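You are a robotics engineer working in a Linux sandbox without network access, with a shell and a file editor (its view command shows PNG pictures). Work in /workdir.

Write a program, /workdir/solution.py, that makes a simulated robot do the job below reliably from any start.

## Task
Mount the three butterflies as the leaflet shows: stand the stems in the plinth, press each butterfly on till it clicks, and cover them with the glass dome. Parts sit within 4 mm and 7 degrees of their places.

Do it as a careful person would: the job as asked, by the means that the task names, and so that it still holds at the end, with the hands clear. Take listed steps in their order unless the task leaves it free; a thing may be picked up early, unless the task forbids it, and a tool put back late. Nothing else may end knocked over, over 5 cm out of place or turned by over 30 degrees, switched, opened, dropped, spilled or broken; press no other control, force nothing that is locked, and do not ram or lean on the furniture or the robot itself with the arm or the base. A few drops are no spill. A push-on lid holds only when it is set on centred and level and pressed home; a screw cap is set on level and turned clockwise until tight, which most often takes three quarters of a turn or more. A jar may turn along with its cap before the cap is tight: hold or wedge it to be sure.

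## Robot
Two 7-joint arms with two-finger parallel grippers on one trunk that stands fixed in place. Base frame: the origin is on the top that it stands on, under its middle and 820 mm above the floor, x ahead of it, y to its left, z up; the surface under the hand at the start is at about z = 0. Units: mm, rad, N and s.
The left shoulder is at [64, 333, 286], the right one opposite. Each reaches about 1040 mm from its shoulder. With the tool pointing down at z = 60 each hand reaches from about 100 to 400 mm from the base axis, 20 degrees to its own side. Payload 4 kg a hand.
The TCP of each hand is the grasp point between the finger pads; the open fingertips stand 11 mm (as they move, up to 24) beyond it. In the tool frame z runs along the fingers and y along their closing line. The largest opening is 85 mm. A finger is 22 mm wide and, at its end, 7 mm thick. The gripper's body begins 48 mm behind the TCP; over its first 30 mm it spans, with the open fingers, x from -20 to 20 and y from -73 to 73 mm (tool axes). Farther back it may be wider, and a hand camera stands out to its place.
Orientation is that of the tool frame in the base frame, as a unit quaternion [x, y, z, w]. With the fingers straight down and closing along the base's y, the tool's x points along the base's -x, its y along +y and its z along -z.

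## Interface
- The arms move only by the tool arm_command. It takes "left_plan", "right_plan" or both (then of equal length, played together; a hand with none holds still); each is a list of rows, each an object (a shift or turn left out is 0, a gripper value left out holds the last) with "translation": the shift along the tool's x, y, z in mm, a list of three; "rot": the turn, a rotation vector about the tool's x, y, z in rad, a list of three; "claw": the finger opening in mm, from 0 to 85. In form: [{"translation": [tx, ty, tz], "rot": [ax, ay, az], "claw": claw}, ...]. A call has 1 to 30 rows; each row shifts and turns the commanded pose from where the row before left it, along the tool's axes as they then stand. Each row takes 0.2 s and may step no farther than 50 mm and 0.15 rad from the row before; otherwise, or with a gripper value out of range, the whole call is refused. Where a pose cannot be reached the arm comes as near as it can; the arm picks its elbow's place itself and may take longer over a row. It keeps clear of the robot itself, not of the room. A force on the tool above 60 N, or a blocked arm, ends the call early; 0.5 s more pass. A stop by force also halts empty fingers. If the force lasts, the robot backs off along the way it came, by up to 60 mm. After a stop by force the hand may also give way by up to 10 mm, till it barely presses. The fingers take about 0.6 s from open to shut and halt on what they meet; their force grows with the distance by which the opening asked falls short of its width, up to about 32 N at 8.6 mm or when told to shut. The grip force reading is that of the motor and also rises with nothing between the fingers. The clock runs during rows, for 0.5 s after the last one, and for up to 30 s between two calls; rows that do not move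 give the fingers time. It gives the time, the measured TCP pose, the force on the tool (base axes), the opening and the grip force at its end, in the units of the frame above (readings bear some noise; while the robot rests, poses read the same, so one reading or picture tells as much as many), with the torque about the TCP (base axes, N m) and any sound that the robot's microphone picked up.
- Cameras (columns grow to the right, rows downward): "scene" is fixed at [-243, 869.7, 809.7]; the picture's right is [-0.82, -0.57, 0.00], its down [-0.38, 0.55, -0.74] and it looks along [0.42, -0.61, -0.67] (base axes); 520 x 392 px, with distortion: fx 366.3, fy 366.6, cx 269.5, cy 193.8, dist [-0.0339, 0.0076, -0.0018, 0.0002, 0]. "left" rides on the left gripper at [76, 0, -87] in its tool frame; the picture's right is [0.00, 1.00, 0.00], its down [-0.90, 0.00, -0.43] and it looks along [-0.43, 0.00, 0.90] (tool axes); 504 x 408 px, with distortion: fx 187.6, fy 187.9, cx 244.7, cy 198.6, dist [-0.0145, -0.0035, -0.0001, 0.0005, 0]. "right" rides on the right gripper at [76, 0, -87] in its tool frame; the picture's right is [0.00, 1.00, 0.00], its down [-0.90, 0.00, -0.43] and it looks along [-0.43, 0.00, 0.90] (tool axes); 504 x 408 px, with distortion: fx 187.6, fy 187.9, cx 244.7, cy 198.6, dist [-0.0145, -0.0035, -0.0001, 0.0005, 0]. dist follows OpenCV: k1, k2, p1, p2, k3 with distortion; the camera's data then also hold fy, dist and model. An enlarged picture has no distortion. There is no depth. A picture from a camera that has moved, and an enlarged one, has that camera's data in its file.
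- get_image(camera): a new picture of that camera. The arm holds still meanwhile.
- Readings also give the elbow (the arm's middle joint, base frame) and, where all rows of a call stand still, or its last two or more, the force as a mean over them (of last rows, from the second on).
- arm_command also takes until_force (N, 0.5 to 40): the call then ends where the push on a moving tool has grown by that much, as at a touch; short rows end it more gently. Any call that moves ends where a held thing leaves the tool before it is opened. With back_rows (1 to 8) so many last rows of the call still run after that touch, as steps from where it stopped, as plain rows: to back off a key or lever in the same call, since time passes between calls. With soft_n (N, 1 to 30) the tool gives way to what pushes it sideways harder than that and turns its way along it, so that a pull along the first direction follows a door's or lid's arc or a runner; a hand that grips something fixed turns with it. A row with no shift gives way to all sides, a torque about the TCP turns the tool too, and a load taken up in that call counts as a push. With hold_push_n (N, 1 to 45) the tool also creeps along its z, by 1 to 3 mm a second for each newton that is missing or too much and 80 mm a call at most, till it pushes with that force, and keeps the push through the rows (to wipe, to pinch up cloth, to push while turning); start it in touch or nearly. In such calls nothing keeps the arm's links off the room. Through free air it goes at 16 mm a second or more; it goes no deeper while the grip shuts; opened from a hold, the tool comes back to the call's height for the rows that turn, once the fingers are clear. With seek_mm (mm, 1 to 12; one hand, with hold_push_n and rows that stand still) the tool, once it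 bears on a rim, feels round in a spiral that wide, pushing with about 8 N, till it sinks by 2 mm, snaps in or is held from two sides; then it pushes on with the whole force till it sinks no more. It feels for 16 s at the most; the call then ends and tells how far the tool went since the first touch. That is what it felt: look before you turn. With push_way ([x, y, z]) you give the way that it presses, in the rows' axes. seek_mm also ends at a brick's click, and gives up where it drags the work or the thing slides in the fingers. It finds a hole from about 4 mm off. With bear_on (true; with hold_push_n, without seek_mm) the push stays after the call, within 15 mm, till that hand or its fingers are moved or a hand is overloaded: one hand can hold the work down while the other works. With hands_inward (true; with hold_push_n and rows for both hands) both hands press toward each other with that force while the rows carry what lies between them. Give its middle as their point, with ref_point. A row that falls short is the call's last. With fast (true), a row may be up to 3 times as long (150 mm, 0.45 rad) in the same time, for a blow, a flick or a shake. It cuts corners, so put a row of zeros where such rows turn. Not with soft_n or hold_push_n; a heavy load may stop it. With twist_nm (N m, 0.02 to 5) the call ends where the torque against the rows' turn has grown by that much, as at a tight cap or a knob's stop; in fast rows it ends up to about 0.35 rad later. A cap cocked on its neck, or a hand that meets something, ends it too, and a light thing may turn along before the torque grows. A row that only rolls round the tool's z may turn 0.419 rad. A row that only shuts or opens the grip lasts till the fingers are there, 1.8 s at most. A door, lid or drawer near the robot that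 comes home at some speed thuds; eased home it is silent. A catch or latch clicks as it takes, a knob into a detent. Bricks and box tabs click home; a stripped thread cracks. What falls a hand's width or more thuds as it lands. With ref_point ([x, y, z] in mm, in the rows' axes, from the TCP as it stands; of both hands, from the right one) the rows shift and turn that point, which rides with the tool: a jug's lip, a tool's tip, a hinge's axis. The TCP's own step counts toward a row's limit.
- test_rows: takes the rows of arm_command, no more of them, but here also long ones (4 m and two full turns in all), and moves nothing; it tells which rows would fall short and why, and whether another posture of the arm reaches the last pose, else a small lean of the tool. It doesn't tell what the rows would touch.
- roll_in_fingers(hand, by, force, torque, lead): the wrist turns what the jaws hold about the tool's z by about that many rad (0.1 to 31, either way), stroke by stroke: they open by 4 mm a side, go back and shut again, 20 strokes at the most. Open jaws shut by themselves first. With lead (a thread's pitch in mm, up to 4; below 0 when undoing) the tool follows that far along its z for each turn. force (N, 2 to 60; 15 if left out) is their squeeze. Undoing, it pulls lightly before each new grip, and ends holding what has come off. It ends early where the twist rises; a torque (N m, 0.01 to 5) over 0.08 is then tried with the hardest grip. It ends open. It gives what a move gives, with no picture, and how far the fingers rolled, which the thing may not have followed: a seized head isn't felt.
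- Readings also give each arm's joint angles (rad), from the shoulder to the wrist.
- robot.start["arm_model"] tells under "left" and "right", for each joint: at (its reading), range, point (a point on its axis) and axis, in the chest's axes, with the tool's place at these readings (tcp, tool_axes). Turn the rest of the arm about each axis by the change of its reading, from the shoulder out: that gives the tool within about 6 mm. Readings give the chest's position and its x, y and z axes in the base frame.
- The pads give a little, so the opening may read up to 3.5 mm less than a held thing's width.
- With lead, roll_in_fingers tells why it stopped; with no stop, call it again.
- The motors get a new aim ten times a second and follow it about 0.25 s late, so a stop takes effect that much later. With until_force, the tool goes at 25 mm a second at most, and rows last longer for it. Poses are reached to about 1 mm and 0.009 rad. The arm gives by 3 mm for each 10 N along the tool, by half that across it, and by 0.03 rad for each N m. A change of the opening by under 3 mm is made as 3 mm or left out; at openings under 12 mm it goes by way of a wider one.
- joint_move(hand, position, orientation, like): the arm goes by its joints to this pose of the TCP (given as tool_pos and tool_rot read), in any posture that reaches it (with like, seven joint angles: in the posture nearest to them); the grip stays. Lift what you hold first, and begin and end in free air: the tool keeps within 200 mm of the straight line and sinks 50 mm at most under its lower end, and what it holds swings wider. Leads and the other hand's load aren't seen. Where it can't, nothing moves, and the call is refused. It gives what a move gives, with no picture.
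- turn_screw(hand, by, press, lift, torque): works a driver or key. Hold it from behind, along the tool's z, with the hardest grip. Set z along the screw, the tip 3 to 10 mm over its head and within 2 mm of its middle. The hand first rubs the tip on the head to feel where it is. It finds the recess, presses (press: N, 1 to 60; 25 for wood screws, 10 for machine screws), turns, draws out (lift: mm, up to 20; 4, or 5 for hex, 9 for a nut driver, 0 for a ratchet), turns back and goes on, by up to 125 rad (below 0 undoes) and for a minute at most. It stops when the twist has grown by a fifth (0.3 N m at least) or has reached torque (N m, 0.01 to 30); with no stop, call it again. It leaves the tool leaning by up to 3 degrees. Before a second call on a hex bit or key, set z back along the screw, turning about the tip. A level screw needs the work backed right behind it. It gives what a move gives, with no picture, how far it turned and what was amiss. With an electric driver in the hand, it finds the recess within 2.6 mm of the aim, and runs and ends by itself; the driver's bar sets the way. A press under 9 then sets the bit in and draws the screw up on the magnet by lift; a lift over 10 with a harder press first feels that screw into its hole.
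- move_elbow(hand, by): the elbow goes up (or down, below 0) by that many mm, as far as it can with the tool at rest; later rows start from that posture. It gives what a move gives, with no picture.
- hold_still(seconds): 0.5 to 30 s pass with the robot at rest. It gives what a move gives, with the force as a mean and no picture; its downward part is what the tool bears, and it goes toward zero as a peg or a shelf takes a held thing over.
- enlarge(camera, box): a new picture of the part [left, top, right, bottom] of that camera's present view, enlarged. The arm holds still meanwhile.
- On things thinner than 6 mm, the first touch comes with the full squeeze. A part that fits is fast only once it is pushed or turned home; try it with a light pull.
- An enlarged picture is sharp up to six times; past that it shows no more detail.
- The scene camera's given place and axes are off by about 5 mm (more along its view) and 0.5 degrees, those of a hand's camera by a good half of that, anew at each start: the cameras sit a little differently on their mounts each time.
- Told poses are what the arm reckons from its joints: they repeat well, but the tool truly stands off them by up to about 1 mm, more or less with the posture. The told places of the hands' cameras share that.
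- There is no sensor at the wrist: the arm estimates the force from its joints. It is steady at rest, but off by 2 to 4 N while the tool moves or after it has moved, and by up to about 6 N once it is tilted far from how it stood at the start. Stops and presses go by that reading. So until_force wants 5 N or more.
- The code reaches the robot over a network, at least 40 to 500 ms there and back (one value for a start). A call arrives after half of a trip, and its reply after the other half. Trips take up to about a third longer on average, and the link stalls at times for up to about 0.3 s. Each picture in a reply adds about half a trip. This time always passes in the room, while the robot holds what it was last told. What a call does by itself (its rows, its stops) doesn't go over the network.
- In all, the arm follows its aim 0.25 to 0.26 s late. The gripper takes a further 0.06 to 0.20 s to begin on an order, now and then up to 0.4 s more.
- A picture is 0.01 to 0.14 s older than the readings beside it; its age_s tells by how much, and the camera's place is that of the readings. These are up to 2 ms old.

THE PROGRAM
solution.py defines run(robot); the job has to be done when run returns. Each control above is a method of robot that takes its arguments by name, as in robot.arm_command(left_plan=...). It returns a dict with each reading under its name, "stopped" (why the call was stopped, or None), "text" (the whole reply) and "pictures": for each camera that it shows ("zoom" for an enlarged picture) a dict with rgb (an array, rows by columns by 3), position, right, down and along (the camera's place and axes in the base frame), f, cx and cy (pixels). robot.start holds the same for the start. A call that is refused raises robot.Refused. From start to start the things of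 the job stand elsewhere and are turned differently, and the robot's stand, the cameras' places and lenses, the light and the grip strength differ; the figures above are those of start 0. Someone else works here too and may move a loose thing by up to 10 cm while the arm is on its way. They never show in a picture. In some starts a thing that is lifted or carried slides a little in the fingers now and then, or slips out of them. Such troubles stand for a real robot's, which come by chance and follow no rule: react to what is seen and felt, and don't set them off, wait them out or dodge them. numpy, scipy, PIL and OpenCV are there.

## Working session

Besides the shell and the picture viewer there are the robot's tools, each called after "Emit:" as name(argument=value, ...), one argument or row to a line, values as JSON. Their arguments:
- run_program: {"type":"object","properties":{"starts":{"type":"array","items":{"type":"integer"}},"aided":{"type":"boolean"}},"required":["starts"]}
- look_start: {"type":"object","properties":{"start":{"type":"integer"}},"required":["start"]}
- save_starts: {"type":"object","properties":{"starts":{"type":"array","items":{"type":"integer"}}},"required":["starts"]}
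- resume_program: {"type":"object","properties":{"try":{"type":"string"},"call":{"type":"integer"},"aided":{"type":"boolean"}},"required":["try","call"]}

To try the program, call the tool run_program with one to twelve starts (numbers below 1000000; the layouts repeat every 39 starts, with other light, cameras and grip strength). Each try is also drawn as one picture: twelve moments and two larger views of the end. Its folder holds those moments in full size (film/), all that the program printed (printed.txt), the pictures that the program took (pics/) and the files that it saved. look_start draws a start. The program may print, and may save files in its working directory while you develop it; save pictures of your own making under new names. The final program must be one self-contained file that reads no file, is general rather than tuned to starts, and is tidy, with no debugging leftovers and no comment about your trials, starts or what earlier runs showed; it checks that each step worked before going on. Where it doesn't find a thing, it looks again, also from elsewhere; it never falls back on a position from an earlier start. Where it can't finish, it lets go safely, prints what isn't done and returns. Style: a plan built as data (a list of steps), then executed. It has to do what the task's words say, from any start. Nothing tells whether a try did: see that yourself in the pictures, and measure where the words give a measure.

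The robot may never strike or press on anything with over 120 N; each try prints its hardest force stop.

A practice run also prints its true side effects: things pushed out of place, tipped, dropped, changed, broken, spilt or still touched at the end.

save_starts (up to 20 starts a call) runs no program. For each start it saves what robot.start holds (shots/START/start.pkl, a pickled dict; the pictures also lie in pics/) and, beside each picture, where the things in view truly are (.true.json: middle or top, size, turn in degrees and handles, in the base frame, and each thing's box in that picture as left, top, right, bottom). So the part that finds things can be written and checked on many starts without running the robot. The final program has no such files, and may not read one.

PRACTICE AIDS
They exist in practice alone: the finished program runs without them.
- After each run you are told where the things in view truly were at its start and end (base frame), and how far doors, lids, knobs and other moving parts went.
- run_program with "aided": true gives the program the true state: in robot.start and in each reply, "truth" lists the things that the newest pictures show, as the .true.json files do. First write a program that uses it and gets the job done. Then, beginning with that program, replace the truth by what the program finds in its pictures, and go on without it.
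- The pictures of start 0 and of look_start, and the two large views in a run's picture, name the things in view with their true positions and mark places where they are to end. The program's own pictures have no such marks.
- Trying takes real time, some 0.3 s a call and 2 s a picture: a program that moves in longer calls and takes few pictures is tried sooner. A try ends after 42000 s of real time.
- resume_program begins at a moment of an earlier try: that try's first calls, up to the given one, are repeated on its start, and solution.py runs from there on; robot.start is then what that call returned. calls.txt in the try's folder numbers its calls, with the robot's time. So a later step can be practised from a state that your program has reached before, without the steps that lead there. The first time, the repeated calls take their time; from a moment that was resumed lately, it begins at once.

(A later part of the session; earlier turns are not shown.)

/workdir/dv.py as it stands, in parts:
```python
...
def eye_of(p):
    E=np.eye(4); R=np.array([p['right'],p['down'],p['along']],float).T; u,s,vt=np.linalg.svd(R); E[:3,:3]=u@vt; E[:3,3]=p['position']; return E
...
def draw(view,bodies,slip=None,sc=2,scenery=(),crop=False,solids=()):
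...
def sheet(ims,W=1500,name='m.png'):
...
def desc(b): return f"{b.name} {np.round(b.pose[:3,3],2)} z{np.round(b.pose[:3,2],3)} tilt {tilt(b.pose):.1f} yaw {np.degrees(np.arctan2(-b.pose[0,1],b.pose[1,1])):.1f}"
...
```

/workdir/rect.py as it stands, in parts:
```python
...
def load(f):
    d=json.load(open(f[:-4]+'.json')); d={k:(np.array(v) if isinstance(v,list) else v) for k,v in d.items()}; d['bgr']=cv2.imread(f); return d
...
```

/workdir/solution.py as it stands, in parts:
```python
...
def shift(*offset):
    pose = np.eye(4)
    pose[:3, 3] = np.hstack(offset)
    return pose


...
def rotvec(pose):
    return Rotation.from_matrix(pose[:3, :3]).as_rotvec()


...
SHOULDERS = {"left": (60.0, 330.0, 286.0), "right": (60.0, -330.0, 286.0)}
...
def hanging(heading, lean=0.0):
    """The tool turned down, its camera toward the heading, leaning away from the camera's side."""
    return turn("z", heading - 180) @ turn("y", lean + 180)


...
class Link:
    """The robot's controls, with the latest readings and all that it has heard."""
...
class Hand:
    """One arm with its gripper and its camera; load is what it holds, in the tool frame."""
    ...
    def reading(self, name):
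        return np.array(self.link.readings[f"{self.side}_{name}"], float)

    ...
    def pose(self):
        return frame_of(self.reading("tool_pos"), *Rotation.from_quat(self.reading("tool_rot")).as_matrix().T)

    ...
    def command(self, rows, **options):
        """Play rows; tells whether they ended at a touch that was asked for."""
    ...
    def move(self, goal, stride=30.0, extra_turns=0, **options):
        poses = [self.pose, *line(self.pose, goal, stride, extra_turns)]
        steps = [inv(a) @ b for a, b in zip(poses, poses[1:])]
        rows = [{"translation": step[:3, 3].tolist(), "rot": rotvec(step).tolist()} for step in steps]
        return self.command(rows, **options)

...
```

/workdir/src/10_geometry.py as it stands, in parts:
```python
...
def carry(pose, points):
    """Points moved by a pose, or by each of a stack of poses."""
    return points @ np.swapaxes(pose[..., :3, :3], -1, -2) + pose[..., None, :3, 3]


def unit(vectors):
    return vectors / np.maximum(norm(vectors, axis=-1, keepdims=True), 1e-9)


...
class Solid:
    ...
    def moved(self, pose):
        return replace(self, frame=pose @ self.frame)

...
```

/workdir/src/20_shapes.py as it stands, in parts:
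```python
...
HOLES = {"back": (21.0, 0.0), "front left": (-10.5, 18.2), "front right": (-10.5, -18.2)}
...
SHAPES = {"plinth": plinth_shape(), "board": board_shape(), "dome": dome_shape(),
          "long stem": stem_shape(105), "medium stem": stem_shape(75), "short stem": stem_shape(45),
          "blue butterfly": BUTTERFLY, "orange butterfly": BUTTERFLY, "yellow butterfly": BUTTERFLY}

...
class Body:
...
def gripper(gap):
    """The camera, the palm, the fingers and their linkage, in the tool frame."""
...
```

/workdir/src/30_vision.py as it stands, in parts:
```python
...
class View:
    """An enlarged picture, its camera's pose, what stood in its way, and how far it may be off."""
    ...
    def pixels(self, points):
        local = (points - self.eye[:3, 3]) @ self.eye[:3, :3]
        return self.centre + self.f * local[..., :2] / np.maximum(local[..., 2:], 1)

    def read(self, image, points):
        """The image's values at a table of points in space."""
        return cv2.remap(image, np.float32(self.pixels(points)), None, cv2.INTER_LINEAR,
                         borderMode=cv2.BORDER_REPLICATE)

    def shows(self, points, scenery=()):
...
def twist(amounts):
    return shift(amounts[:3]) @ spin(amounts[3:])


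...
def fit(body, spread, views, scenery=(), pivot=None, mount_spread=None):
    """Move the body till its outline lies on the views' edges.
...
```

View /workdir/m.png

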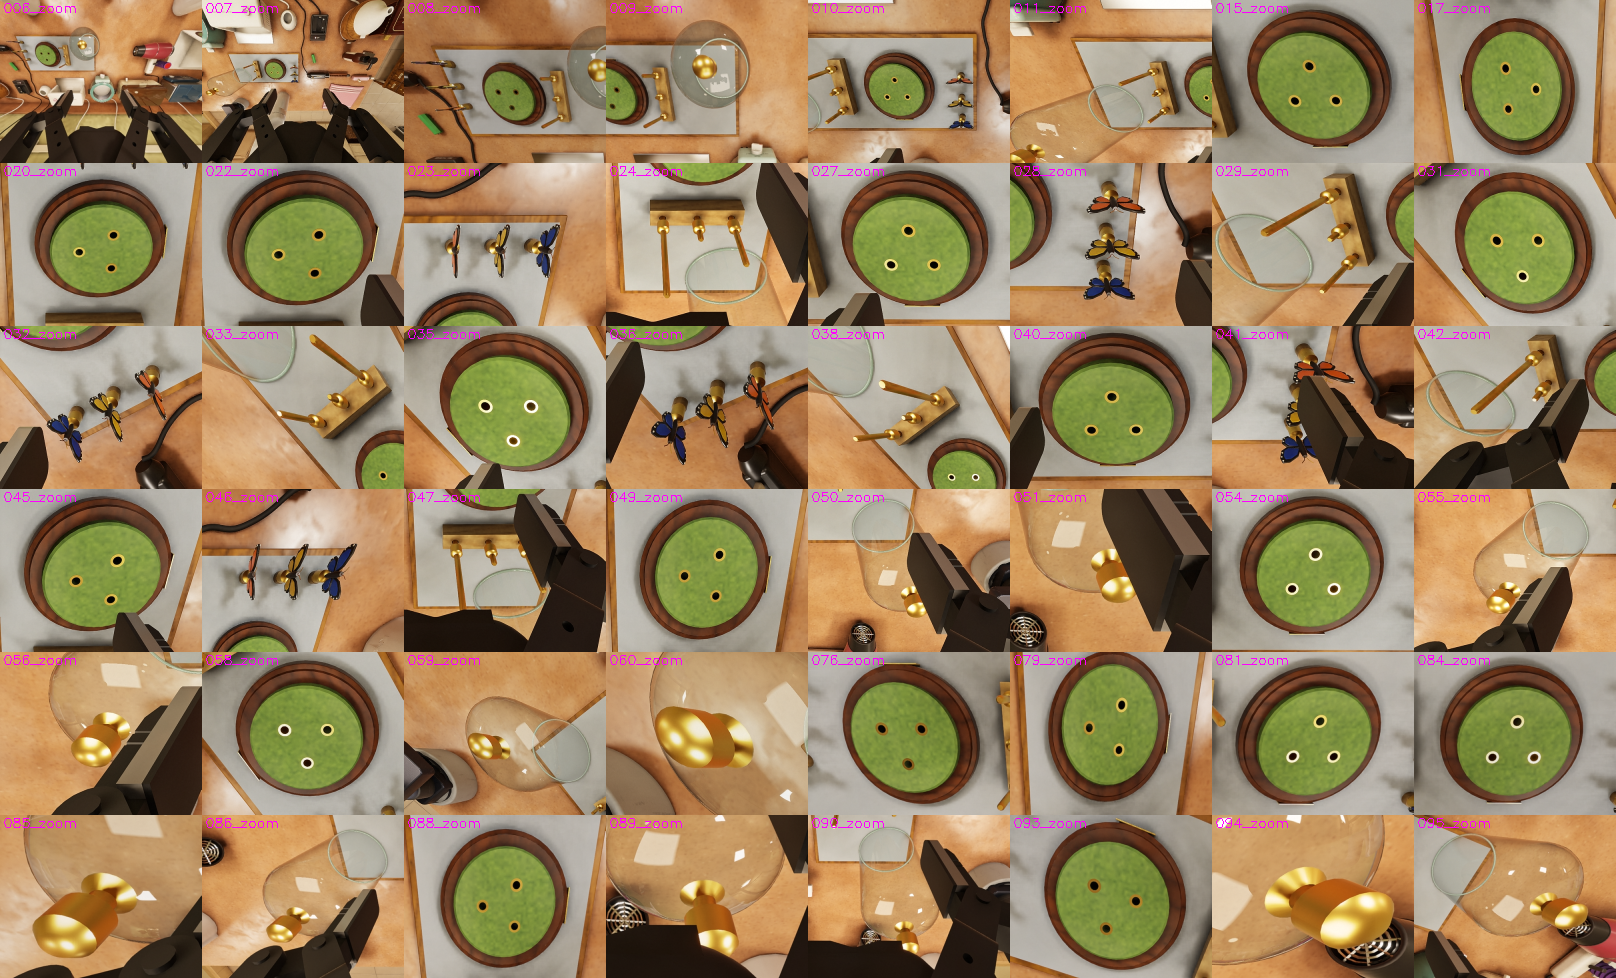

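```bash
cd /workdir; cat > dev_steps.py <<'EOF'
def run(robot):
    import pickle
    link=Link(robot); H={s:Hand(link,s) for s in SHOULDERS}; log=[]
    L,R=H['left'],H['right']
    R.move(shift(324,-550,313)@hanging(270))
    L.move(shift(290,-250,260)@hanging(200))
    P0=L.pose; c=np.zeros(3)
    def step(d,n=1):
        nonlocal c
        L.command([{'translation':(P0[:3,:3].T@np.array(d)/n).tolist()}]*n); c=c+d
        print(np.round(c,2),(L.pose[:3,3]-P0[:3,3]-c).round(2),rotvec(inv(P0)@L.pose).round(4),L.reading('joint angles'))
    for i in range(10): step([.25,0,0])
    for i in range(8): step([-.25,0,0])
    for i in range(8): step([0,.25,0])
    for i in range(14): step([0,0,-.5])
    for i in range(3): step([0,0,0])
    for i in range(3):
        step([0,0,6],6); step([0,0,-6],6)
EOF
cat src/[1-4]*.py dev_steps.py > solution.py
```

```text
(no output)
```

Emit:
run_program(
  starts=[3],
)

```text
start 3: the program ran to its end; ended at 55 s after 51 calls; force stops 0; side effects: none; picture: runs/014_start3/film.png
truly, at the start (base frame, mm): long brass stem middle [315.0, -203.0, 65.0], turned -90.0 degrees; medium brass stem middle [239.0, -203.0, 50.0], turned -90.0 degrees; short brass stem middle [277.0, -203.0, 35.0], turned -90.0 degrees; glass dome middle [229.0, -84.0, 98.0], turned 13.0 degrees; blue enamel butterfly middle [213.0, -421.0, 38.0], turned -90.0 degrees; orange enamel butterfly middle [297.0, -421.0, 38.0], turned -90.0 degrees; yellow enamel butterfly middle [255.0, -421.0, 38.0], turned -90.0 degrees; battery charger plug middle [618.0, -505.0, 260.0], turned -90.0 degrees; curling wand plug middle [618.0, -440.0, 260.0], turned -90.0 degrees; wax warmer plug middle [618.0, 50.0, 260.0], turned -90.0 degrees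; oil diffuser plug middle [618.0, -640.0, 260.0], turned -90.0 degrees; nail lamp plug middle [618.0, -150.0, 260.0], turned -90.0 degrees; toothbrush charger plug middle [618.0, -350.0, 260.0], turned -90.0 degrees; curling wand cord middle [500.0, -447.0, 49.0]; battery charger cord middle [599.0, -489.0, 86.0]; lavender oil bottle pump middle [349.0, -715.0, 157.0], slid to -0.0 (shut 0.0, open 14.0)
truly, at the end (base frame, mm): long brass stem middle [315.0, -203.0, 65.0], turned -90.0 degrees; medium brass stem middle [239.0, -203.0, 50.0], turned -90.0 degrees; short brass stem middle [277.0, -203.0, 35.0], turned -90.0 degrees; glass dome middle [229.0, -84.0, 98.0], turned 13.0 degrees; blue enamel butterfly middle [213.0, -421.0, 38.0], turned -90.0 degrees; orange enamel butterfly middle [297.0, -421.0, 38.0], turned -90.0 degrees; yellow enamel butterfly middle [255.0, -421.0, 38.0], turned -90.0 degrees; lavender oil bottle pump middle [349.0, -715.0, 157.0], slid to -0.0 (shut 0.0, open 14.0); display plinth middle [275.0, -306.0, 21.0], turned -90.0 degrees; butterfly parts board middle [275.0, -250.0, 13.0], turned -90.0 degrees; nail lamp button middle [505.0, -275.0, 109.0], slid to -0.0 (shut 0.0, open 3.0); perfume bottle middle [524.0, -603.0, 510.0], turned -91.0 degrees; curling wand switch middle [235.0, -530.0, 44.0], turned to -0.0 degrees (shut 0.0, open 50.0); perfume bottle middle [539.0, -533.0, 515.0], turned -92.0 degrees; nail lamp middle [485.0, -220.0, 53.0], turned -90.0 degrees; battery charger plug middle [618.0, -505.0, 260.0], turned -90.0 degrees
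truly, parts that move: lavender oil bottle pump slides from 0 (shut) to 14 (open) mm: -0 at the start, -0 to -0 on the way, -0 at the end; curling wand switch turns from 0 (shut) to 50 (open) degrees: -0 at the start, -0 to -0 on the way, -0 at the end; oil diffuser lid turns from 0 (shut) to 100 (open) degrees: -0 at the start, -0 to -0 on the way, -0 at the end; nail lamp button slides from 0 (shut) to 3 (open) mm: -0 at the start, -0 to -0 on the way, -0 at the end
829 -0.168  0.756  0.12   1.564  1.548]
[ 0.5  2.  -0.5] [0.2 0.9 0.5] [0.002  0.0003 0.    ] [ 1.129  0.831 -0.168  0.754  0.12   1.564  1.548]
[ 0.5  2.  -1. ] [ 0.   1.  -0.4] [0.002  0.0003 0.    ] [ 1.129  0.831 -0.168  0.757  0.12   1.562  1.548]
[ 0.5  2.  -1.5] [0.  1.  0.1] [0.002  0.0003 0.    ] [ 1.129  0.831 -0.168  0.757  0.12   1.56   1.548]
[ 0.5  2.  -2. ] [ 0.2  1.  -0.2] [0.002  0.0003 0.    ] [ 1.129  0.831 -0.168  0.761  0.122  1.559  1.546]
[ 0.5  2.  -2.5] [0.2 1.  0.3] [0.002  0.0003 0.    ] [ 1.129  0.831 -0.168  0.761  0.122  1.559  1.546]
[ 0.5  2.  -3. ] [ 0.3  1.  -0.3] [0.002  0.0003 0.    ] [ 1.129  0.831 -0.168  0.764  0.122  1.555  1.546]
[ 0.5  2.  -3.5] [0.3 1.  0.2] [0.002  0.0003 0.    ] [ 1.129  0.831 -0.168  0.764  0.122  1.555  1.546]
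[ 0.5  2.  -4. ] [ 0.2  1.1 -0.4] [0.002  0.0003 0.    ] [ 1.129  0.831 -0.168  0.768  0.122  1.552  1.546]
[ 0.5  2.  -4.5] [0.2 1.1 0.2] [0.002  0.0003 0.    ] [ 1.129  0.831 -0.168  0.768  0.122  1.552  1.546]
[ 0.5  2.  -5. ] [ 0.4  1.2 -0.3] [0.002  0.0003 0.    ] [ 1.129  0.831 -0.169  0.77   0.122  1.548  1.546]
[ 0.5  2.  -5.5] [0.4 1.2 0.3] [0.002  0.0003 0.    ] [ 1.129  0.831 -0.169  0.77   0.122  1.548  1.546]
[ 0.5  2.  -6. ] [ 0.1  0.8 -0.1] [0.002  0.0003 0.    ] [ 1.129  0.831 -0.169  0.773  0.122  1.545  1.546]
[ 0.5  2.  -6.5] [0.1 0.8 0.5] [0.002  0.0003 0.    ] [ 1.129  0.831 -0.169  0.773  0.122  1.545  1.546]
[ 0.5  2.  -7. ] [ 0.2  1.2 -0.4] [0.002  0.0003 0.    ] [ 1.127  0.831 -0.169  0.777  0.122  1.543  1.546]
[ 0.5  2.  -7. ] [ 0.1  1.2 -0.4] [0.002  0.0003 0.    ] [ 1.129  0.831 -0.169  0.777  0.122  1.543  1.546]
[ 0.5  2.  -7. ] [ 0.1  1.2 -0.4] [0.002  0.0003 0.    ] [ 1.129  0.831 -0.169  0.777  0.122  1.543  1.546]
[ 0.5  2.  -7. ] [ 0.1  1.2 -0.4] [0.002  0.0003 0.    ] [ 1.129  0.831 -0.169  0.777  0.122  1.543  1.546]
[ 0.5  2.  -1. ] [ 0.8  0.4 -0.4] [0.002  0.0003 0.    ] [ 1.129  0.833 -0.169  0.754  0.122  1.562  1.548]
[ 0.5  2.  -7. ] [0.8 0.5 0.1] [0.002  0.0003 0.    ] [ 1.127  0.833 -0.169  0.771  0.122  1.545  1.546]
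[ 0.5  2.  -1. ] [ 0.6  0.6 -0.1] [0.002  0.0003 0.    ] [ 1.129  0.833 -0.169  0.756  0.122  1.562  1.546]
[ 0.5  2.  -7. ] [ 0.8  0.6 -0.1] [0.002  0.0003 0.    ] [ 1.127  0.833 -0.171  0.771  0.124  1.545  1.546]
[ 0.5  2.  -1. ] [ 0.5  0.7 -0.3] [0.002  0.0003 0.    ] [ 1.129  0.831 -0.171  0.756  0.124  1.562  1.546]
[ 0.5  2.  -7. ] [ 0.8  0.7 -0.1] [0.002  0.0003 0.    ] [ 1.127  0.833 -0.171  0.773  0.124  1.545  1.545]
```

```bash
cd /workdir; cat runs/014_start3/printed.txt
```

```text
[0.25 0.   0.  ] [ 0.25  0.9  -0.2 ] [0.002  0.0003 0.    ] [ 1.133  0.836 -0.166  0.742  0.12   1.571  1.546]
[0.5 0.  0. ] [ 0.   0.9 -0.2] [0.002  0.0003 0.    ] [ 1.133  0.836 -0.166  0.74   0.12   1.571  1.546]
[0.75 0.   0.  ] [-0.25  0.9  -0.2 ] [0.002  0.0003 0.    ] [ 1.133  0.838 -0.166  0.74   0.12   1.571  1.546]
[1. 0. 0.] [-0.5  0.9 -0.2] [0.002  0.0003 0.    ] [ 1.133  0.838 -0.166  0.74   0.12   1.571  1.546]
[1.25 0.   0.  ] [ 0.35  0.4  -0.2 ] [0.002  0.0003 0.    ] [ 1.133  0.84  -0.166  0.735  0.12   1.574  1.548]
[1.5 0.  0. ] [ 0.   0.4 -0.1] [0.002  0.0003 0.    ] [ 1.133  0.84  -0.166  0.735  0.12   1.574  1.548]
[1.75 0.   0.  ] [-0.25  0.4  -0.1 ] [0.002  0.0003 0.    ] [ 1.133  0.84  -0.166  0.735  0.12   1.574  1.548]
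[2. 0. 0.] [-0.5  0.4 -0.1] [0.002  0.0003 0.    ] [ 1.133  0.84  -0.166  0.735  0.12   1.574  1.548]
[2.25 0.   0.  ] [0.75 0.8  0.  ] [0.002  0.0003 0.    ] [ 1.129  0.84  -0.166  0.735  0.12   1.574  1.552]
[2.5 0.  0. ] [ 0.3  0.7 -0.2] [0.002  0.0003 0.    ] [ 1.131  0.84  -0.166  0.735  0.12   1.574  1.552]
[2.25 0.   0.  ] [ 0.55  0.7  -0.1 ] [0.002  0.0003 0.    ] [ 1.131  0.84  -0.166  0.735  0.12   1.574  1.552]
[2. 0. 0.] [ 0.8  0.7 -0.1] [0.002  0.0003 0.    ] [ 1.131  0.84  -0.166  0.735  0.12   1.574  1.552]
[1.75 0.   0.  ] [ 0.15  1.2  -0.3 ] [0.002  0.0003 0.    ] [ 1.131  0.838 -0.168  0.74   0.12   1.571  1.55 ]
[1.5 0.  0. ] [-0.1  0.2 -0.3] [0.002  0.0003 0.    ] [ 1.133  0.84  -0.166  0.735  0.122  1.574  1.548]
[1.25 0.   0.  ] [ 0.25  0.3  -0.4 ] [0.002  0.0003 0.    ] [ 1.133  0.84  -0.166  0.735  0.122  1.574  1.548]
[1. 0. 0.] [ 0.5  0.3 -0.3] [0.002  0.0003 0.    ] [ 1.133  0.84  -0.166  0.735  0.122  1.574  1.548]
[0.75 0.   0.  ] [-0.25  0.9  -0.3 ] [0.002  0.0003 0.    ] [ 1.133  0.838 -0.168  0.742  0.122  1.571  1.546]
[0.5 0.  0. ] [ 0.2  0.8 -0.1] [0.002  0.0003 0.    ] [ 1.133  0.838 -0.168  0.74   0.12   1.571  1.546]
[0.5  0.25 0.  ] [ 0.1   0.55 -0.2 ] [0.002  0.0003 0.    ] [ 1.133  0.838 -0.168  0.74   0.122  1.571  1.546]
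[0.5 0.5 0. ] [ 0.2  0.4 -0.2] [0.002  0.0003 0.    ] [ 1.133  0.838 -0.168  0.74   0.12   1.571  1.546]
[0.5  0.75 0.  ] [ 0.6   0.85 -0.2 ] [0.002  0.0003 0.    ] [ 1.131  0.834 -0.168  0.745  0.12   1.569  1.548]
[0.5 1.  0. ] [0.4 0.5 0. ] [0.002  0.0003 0.    ] [ 1.131  0.834 -0.168  0.745  0.12   1.569  1.548]
[0.5  1.25 0.  ] [ 0.4   0.25 -0.1 ] [0.002  0.0003 0.    ] [ 1.131  0.834 -0.168  0.745  0.12   1.569  1.548]
[0.5 1.5 0. ] [ 0.4  0.  -0.1] [0.002  0.0003 0.    ] [ 1.131  0.834 -0.168  0.745  0.12   1.569  1.548]
[0.5  1.75 0.  ] [ 0.4  -0.25 -0.1 ] [0.002  0.0003 0.    ] [ 1.131  0.834 -0.168  0.745  0.12   1.569  1.548]
[0.5 2.  0. ] [0.3 0.9 0. ] [0.002  0.0003 0.    ] [ 1.129  0.829 -0.168  0.756  0.12   1.564  1.548]
[ 0.5  2.  -0.5] [0.2 0.9 0.5] [0.002  0.0003 0.    ] [ 1.129  0.831 -0.168  0.754  0.12   1.564  1.548]
[ 0.5  2.  -1. ] [ 0.   1.  -0.4] [0.002  0.0003 0.    ] [ 1.129  0.831 -0.168  0.757  0.12   1.562  1.548]
[ 0.5  2.  -1.5] [0.  1.  0.1] [0.002  0.0003 0.    ] [ 1.129  0.831 -0.168  0.757  0.12   1.56   1.548]
[ 0.5  2.  -2. ] [ 0.2  1.  -0.2] [0.002  0.0003 0.    ] [ 1.129  0.831 -0.168  0.761  0.122  1.559  1.546]
[ 0.5  2.  -2.5] [0.2 1.  0.3] [0.002  0.0003 0.    ] [ 1.129  0.831 -0.168  0.761  0.122  1.559  1.546]
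[ 0.5  2.  -3. ] [ 0.3  1.  -0.3] [0.002  0.0003 0.    ] [ 1.129  0.831 -0.168  0.764  0.122  1.555  1.546]
[ 0.5  2.  -3.5] [0.3 1.  0.2] [0.002  0.0003 0.    ] [ 1.129  0.831 -0.168  0.764  0.122  1.555  1.546]
[ 0.5  2.  -4. ] [ 0.2  1.1 -0.4] [0.002  0.0003 0.    ] [ 1.129  0.831 -0.168  0.768  0.122  1.552  1.546]
[ 0.5  2.  -4.5] [0.2 1.1 0.2] [0.002  0.0003 0.    ] [ 1.129  0.831 -0.168  0.768  0.122  1.552  1.546]
[ 0.5  2.  -5. ] [ 0.4  1.2 -0.3] [0.002  0.0003 0.    ] [ 1.129  0.831 -0.169  0.77   0.122  1.548  1.546]
[ 0.5  2.  -5.5] [0.4 1.2 0.3] [0.002  0.0003 0.    ] [ 1.129  0.831 -0.169  0.77   0.122  1.548  1.546]
[ 0.5  2.  -6. ] [ 0.1  0.8 -0.1] [0.002  0.0003 0.    ] [ 1.129  0.831 -0.169  0.773  0.122  1.545  1.546]
[ 0.5  2.  -6.5] [0.1 0.8 0.5] [0.002  0.0003 0.    ] [ 1.129  0.831 -0.169  0.773  0.122  1.545  1.546]
[ 0.5  2.  -7. ] [ 0.2  1.2 -0.4] [0.002  0.0003 0.    ] [ 1.127  0.831 -0.169  0.777  0.122  1.543  1.546]
[ 0.5  2.  -7. ] [ 0.1  1.2 -0.4] [0.002  0.0003 0.    ] [ 1.129  0.831 -0.169  0.777  0.122  1.543  1.546]
[ 0.5  2.  -7. ] [ 0.1  1.2 -0.4] [0.002  0.0003 0.    ] [ 1.129  0.831 -0.169  0.777  0.122  1.543  1.546]
[ 0.5  2.  -7. ] [ 0.1  1.2 -0.4] [0.002  0.0003 0.    ] [ 1.129  0.831 -0.169  0.777  0.122  1.543  1.546]
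[ 0.5  2.  -1. ] [ 0.8  0.4 -0.4] [0.002  0.0003 0.    ] [ 1.129  0.833 -0.169  0.754  0.122  1.562  1.548]
[ 0.5  2.  -7. ] [0.8 0.5 0.1] [0.002  0.0003 0.    ] [ 1.127  0.833 -0.169  0.771  0.122  1.545  1.546]
[ 0.5  2.  -1. ] [ 0.6  0.6 -0.1] [0.002  0.0003 0.    ] [ 1.129  0.833 -0.169  0.756  0.122  1.562  1.546]
[ 0.5  2.  -7. ] [ 0.8  0.6 -0.1] [0.002  0.0003 0.    ] [ 1.127  0.833 -0.171  0.771  0.124  1.545  1.546]
[ 0.5  2.  -1. ] [ 0.5  0.7 -0.3] [0.002  0.0003 0.    ] [ 1.129  0.831 -0.171  0.756  0.124  1.562  1.546]
[ 0.5  2.  -7. ] [ 0.8  0.7 -0.1] [0.002  0.0003 0.    ] [ 1.127  0.833 -0.171  0.773  0.124  1.545  1.545]
```

```bash
cd /workdir; cat > t4.py <<'EOF'
from dv import *
L=pickle.load(open('runs/013_start3/log.pkl','rb'))
def mk(l,err=np.eye(4),doubt=.4):
    o='left' if l['hand']=='right' else 'right'
    bl=[s.moved(l['poses'][l['hand']]) for s in gripper(l['gaps'][l['hand']])[1:]]+[s.moved(l['poses'][o]) for s in gripper(l['gaps'][o])]
    return View(l['pic'],eye_of(l['pic'])@err,bl,doubt)
ERR={}
if __name__=='__main__':
  for h in ['left','right']:
    V=[mk(l) for l in L if l['hand']==h and l['tag']=='plinth']
    b=Body('plinth',shift(275,-306,8))
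    def cal(V):
        t=time.time()
        F=fit(b,[3,3,.3,.1,.1,3],V,mount_spread=[2,2,3,.3,.3,.3])
        m=F.slips.mean(0); print(h,len(V),round(time.time()-t,1),desc(F.body),m[:3],np.degrees(m[3:]),F.shares.mean()); return F,m
    F,m=cal(V); print((F.slips-m)[:,:3].T)
    ERR[h]=twist(m)
    for idx in ([0,1,2],[0,2,3,5],[3,4,5])+(([6,7,8],[0,2,6,8],[9,10,11],[0,9,11]) if h=='right' else ()):
        cal([V[i] for i in idx])
  pickle.dump(ERR,open('err13.pkl','wb'))
EOF
python t4.py
```

```text
left 6 0.9 plinth [ 275.22 -306.      8.05] z[-0. -0.  1.] tilt 0.1 yaw -0.2 [ 0.35 -1.64  4.14] [0.06 0.   0.11] 0.8235051904278756
[[-0.56 -0.13  0.18 -0.03 -0.    0.54]
 [-0.59 -0.44 -0.26  0.06  0.68  0.54]
 [ 0.03 -0.22  0.45 -0.19 -0.19  0.1 ]]
left 3 0.3 plinth [ 275.66 -305.53    8.06] z[-0. -0.  1.] tilt 0.1 yaw -0.1 [ 0.05 -1.81  4.68] [0.1  0.03 0.03] 0.7991079356106968
left 4 0.5 plinth [ 275.15 -305.88    8.06] z[-0. -0.  1.] tilt 0.1 yaw -0.3 [ 0.61 -2.25  4.29] [-0.03 -0.04  0.15] 0.8045376027503695
left 3 0.3 plinth [ 275.09 -306.32    8.05] z[-0. -0.  1.] tilt 0.1 yaw -0.2 [ 0.16 -2.15  3.81] [-0.11  0.11  0.05] 0.8481303318106205
right 12 2.0 plinth [ 276.39 -306.54    7.98] z[-0.  0.  1.] tilt 0.2 yaw 0.0 [-1.1   0.8  -0.15] [-0.23 -0.09  0.17] 0.8112204847007454
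[[-0.68 -0.08 -0.01 -0.05 -0.29  0.1   0.15  0.07 -0.32  0.19  0.66  0.25]
 [-0.4  -0.79  0.1   0.23  0.06  0.08  0.69  0.48  0.62 -0.93 -0.26  0.11]
 [ 0.1  -0.74  0.2   0.33 -0.06 -0.07 -0.04 -0.32 -0.3  -0.44  0.53  0.82]]
right 3 0.4 plinth [ 275.92 -307.16    7.99] z[ 0. -0.  1.] tilt 0.1 yaw 0.2 [-1.91  0.97 -0.55] [-0.16  0.06  0.07] 0.8225868153922299
right 4 0.5 plinth [ 276.09 -306.98    7.99] z[-0.  0.  1.] tilt 0.2 yaw 0.1 [-1.22  0.8   0.15] [-0.23 -0.05  0.1 ] 0.7956608028387708
right 3 0.3 plinth [ 276.08 -307.01    8.  ] z[-0.  0.  1.] tilt 0.2 yaw 0.2 [-0.96 -0.06  0.2 ] [-0.44 -0.08 -0.01] 0.7965253754424703
right 3 0.3 plinth [ 276.19 -306.58    8.  ] z[-0.  0.  1.] tilt 0.2 yaw 0.1 [-1.43  0.18  0.03] [-0.56 -0.01  0.05] 0.7930070625112698
right 4 0.5 plinth [ 276.04 -306.59    7.98] z[-0. -0.  1.] tilt 0.1 yaw 0.1 [-1.43  1.39 -0.35] [-0.18 -0.04  0.14] 0.7954712586829583
right 3 0.4 plinth [ 276.57 -306.05    7.98] z[0. 0. 1.] tilt 0.0 yaw 0.2 [-0.53  1.66 -0.07] [-0.04 -0.13 -0.03] 0.8424449076296635
right 3 0.3 plinth [ 276.39 -306.08    7.98] z[ 0. -0.  1.] tilt 0.1 yaw 0.0 [-0.64  1.75 -0.03] [-0.02 -0.19  0.12] 0.8365442092261354
```

```bash
cd /workdir; cat > t5.py <<'EOF'
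from t4 import *
ERR=pickle.load(open('err13.pkl','rb'))
def reg(b,spread,tags,scen=()):
    V=[mk(l,ERR[l['hand']],.7) for l in L if l['tag'] in tags]
    F=fit(b,spread,V,scen); print(desc(F.body),F.shares,F.seen)
    for v,s in zip(V,F.slips): v.eye=v.eye@twist(s)
    return F.body,[v for v,s in zip(V,F.seen) if s>.5]
def heat(pose,V,R,Z,step,s):
    r=np.arange(R[0],R[1],step); z=np.arange(Z[1],Z[0],-step); acc=np.zeros((len(z),len(r))); n=0*acc
    for v in V:
        gx=cv2.Sobel(v.lab,-1,1,0)/8; gy=cv2.Sobel(v.lab,-1,0,1)/8
        e=carry(inv(pose),v.eye[None,:3,3])[0]; a0=np.arctan2(e[1],e[0])
        for a in a0+np.linspace(-1.6,1.6,17):
            P=np.stack(np.broadcast_arrays(r[None]*np.cos(a),r[None]*np.sin(a),z[:,None]),-1)
            W=carry(pose,P); W2=carry(pose,P+[-np.sin(a)*.01,np.cos(a)*.01,0]); t=unit(v.pixels(W2)-v.pixels(W))
            GX,GY=v.read(gx,W),v.read(gy,W)
            gn=norm(-GX*t[...,1:]+GY*t[...,:1],axis=-1); gt=norm(GX*t[...,:1]+GY*t[...,1:],axis=-1)
            sh=v.shows(W.reshape(-1,3)).reshape(acc.shape)
            acc+=sh*np.sqrt(np.sqrt(np.maximum(gn**2-3*gt**2,0))); n+=sh
    acc/=np.maximum(n,1)
    from scipy.ndimage import maximum_filter
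    pk=(acc==maximum_filter(acc,int(1.5/step)))&(acc>np.percentile(acc,85))
    print([(round(r[j],1),round(z[i],1),round(acc[i,j],2)) for i,j in sorted(zip(*np.nonzero(pk)),key=lambda t:-acc[t])[:12]].__repr__().replace('np.float64',''))
    im=cv2.applyColorMap(np.uint8(255*(acc-acc.min())/np.ptp(acc)),cv2.COLORMAP_INFERNO); im=cv2.resize(im,None,fx=s*step,fy=s*step)
    for t in range(int(np.ceil(R[0]/5))*5,int(R[1]),5): cv2.putText(im,f'|{t}',(int((t-R[0])*s)-2,10),0,.35,(255,255,255))
    for t in range(int(np.ceil(Z[0]/5))*5,int(Z[1]),5): cv2.putText(im,f'_{t}',(0,int((Z[1]-t)*s)),0,.35,(255,255,255))
    return im
if __name__=='__main__':
    ims=[]
    b,V=reg(Body('plinth',shift(275,-306,8)),[2,2,.1,.1,.1,2],['plinth'])
    ims.append(heat(b.pose,V,(40,70),(-5,32),.15,12))
    for h in HOLES.values(): ims.append(heat(b.pose@shift(*h,0),V,(1,9),(22,30),.05,20))
    b,V=reg(Body('dome',shift(229,-84,8)),[2,2,.1,.3,.3,0],['dome','knob'])
    ims.append(heat(b.pose,V,(2,20),(142,186),.15,12)); ims.append(heat(b.pose,V,(45,62),(-6,12),.15,12))
    ims+= [draw(v,[b],None,1,crop=True) for v in V]
    b,V=reg(Body('medium stem',shift(239,-203,12)),[2,2,.1,1,1,0],['rack'])
    ims.append(heat(b.pose,V,(1,10),(10,40),.1,14));ims.append(heat(b.pose,V,(.5,7),(68,80),.1,14))
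    b,V=reg(Body('yellow butterfly',shift(255,-421,16)),[2,2,.1,1,1,3],['pegs'])
    ims.append(heat(b.pose,V,(1,10),(-12,18),.1,14))
    sheet(ims,1600)
EOF
python t5.py
```

```text
plinth [ 276.07 -306.36    8.03] z[-0.01  0.    1.  ] tilt 0.3 yaw -0.1 [0.8  0.88 0.78 0.77 0.79 0.82 0.81 0.77 0.79 0.89 0.81 0.81 0.8  0.82 0.78 0.8  0.9  0.83] [1.   1.   1.   1.   1.   1.   0.99 1.   0.97 1.   1.   1.   1.   1.   1.   1.   1.   1.  ]
[((48.7), (24.1), (3.56)), ((63.4), (10.9), (2.97)), ((49.0), (18.4), (2.67)), ((58.4), (15.8), (2.43)), ((64.1), (3.8), (2.4)), ((48.1), (29.8), (2.02)), ((46.6), (26.0), (1.95)), ((59.3), (12.4), (1.83)), ((60.8), (22.9), (1.64)), ((61.6), (20.2), (1.54)), ((59.8), (20.6), (1.48))]
[((3.4), (26.3), (5.09)), ((5.6), (26.5), (3.13))]
[((3.4), (26.1), (5.15)), ((5.6), (26.3), (3.2))]
[((3.4), (26.1), (5.14)), ((5.6), (26.2), (3.2))]
dome [230.83 -84.57   7.51] z[-0.01  0.01  1.  ] tilt 0.6 yaw -0.0 [0.69 0.9  0.67 0.86 0.74 0.9  0.84 0.71 0.79 0.67 0.86 0.65] [0.84 0.33 1.   0.55 1.   0.49 0.4  0.94 0.3  0.81 0.46 1.  ]
[((11.9), (174.7), (3.36)), ((12.0), (150.7), (2.55)), ((11.9), (163.0), (2.47)), ((5.7), (154.9), (2.12)), ((3.3), (178.5), (1.23)), ((2.9), (149.2), (1.16)), ((2.7), (173.1), (0.89)), ((5.3), (144.4), (0.88)), ((6.3), (180.9), (0.87)), ((2.2), (184.3), (0.81)), ((4.4), (169.9), (0.8)), ((12.0), (168.0), (0.8))]
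[((54.1), (1.6), (1.86)), ((53.7), (5.2), (1.84)), ((52.5), (1.8), (1.83)), ((52.9), (3.0), (1.83)), ((53.2), (-1.4), (1.82)), ((52.0), (-3.6), (1.75)), ((51.4), (-0.9), (1.7)), ((53.4), (7.5), (1.67)), ((51.9), (5.1), (1.65)), ((51.0), (2.8), (1.65))]
medium stem [ 239.77 -203.4    11.93] z[ 0.   -0.01  1.  ] tilt 0.5 yaw -0.0 [0.69 0.72 0.75 0.73 0.   0.73] [1.   1.   1.   1.   0.   0.45]
[((2.5), (32.7), (3.39)), ((3.9), (13.5), (3.0)), ((6.2), (30.8), (2.6)), ((6.3), (22.0), (2.26)), ((2.7), (15.0), (1.37)), ((3.0), (16.0), (1.35))]
[((1.9), (74.8), (3.35)), ((3.0), (68.1), (1.14)), ((3.0), (71.1), (1.08)), ((3.0), (72.9), (1.02)), ((0.5), (77.1), (0.97))]
yellow butterfly [ 256.42 -421.04   15.96] z[-0.    0.01  1.  ] tilt 0.3 yaw 0.0 [0.67 0.77 0.74 0.71 0.77 0.8 ] [1.   1.   1.   1.   0.32 1.  ]
[((1.2), (14.6), (3.05)), ((6.8), (-7.9), (2.87)), ((6.2), (12.0), (2.4)), ((7.1), (1.0), (1.99))]
```

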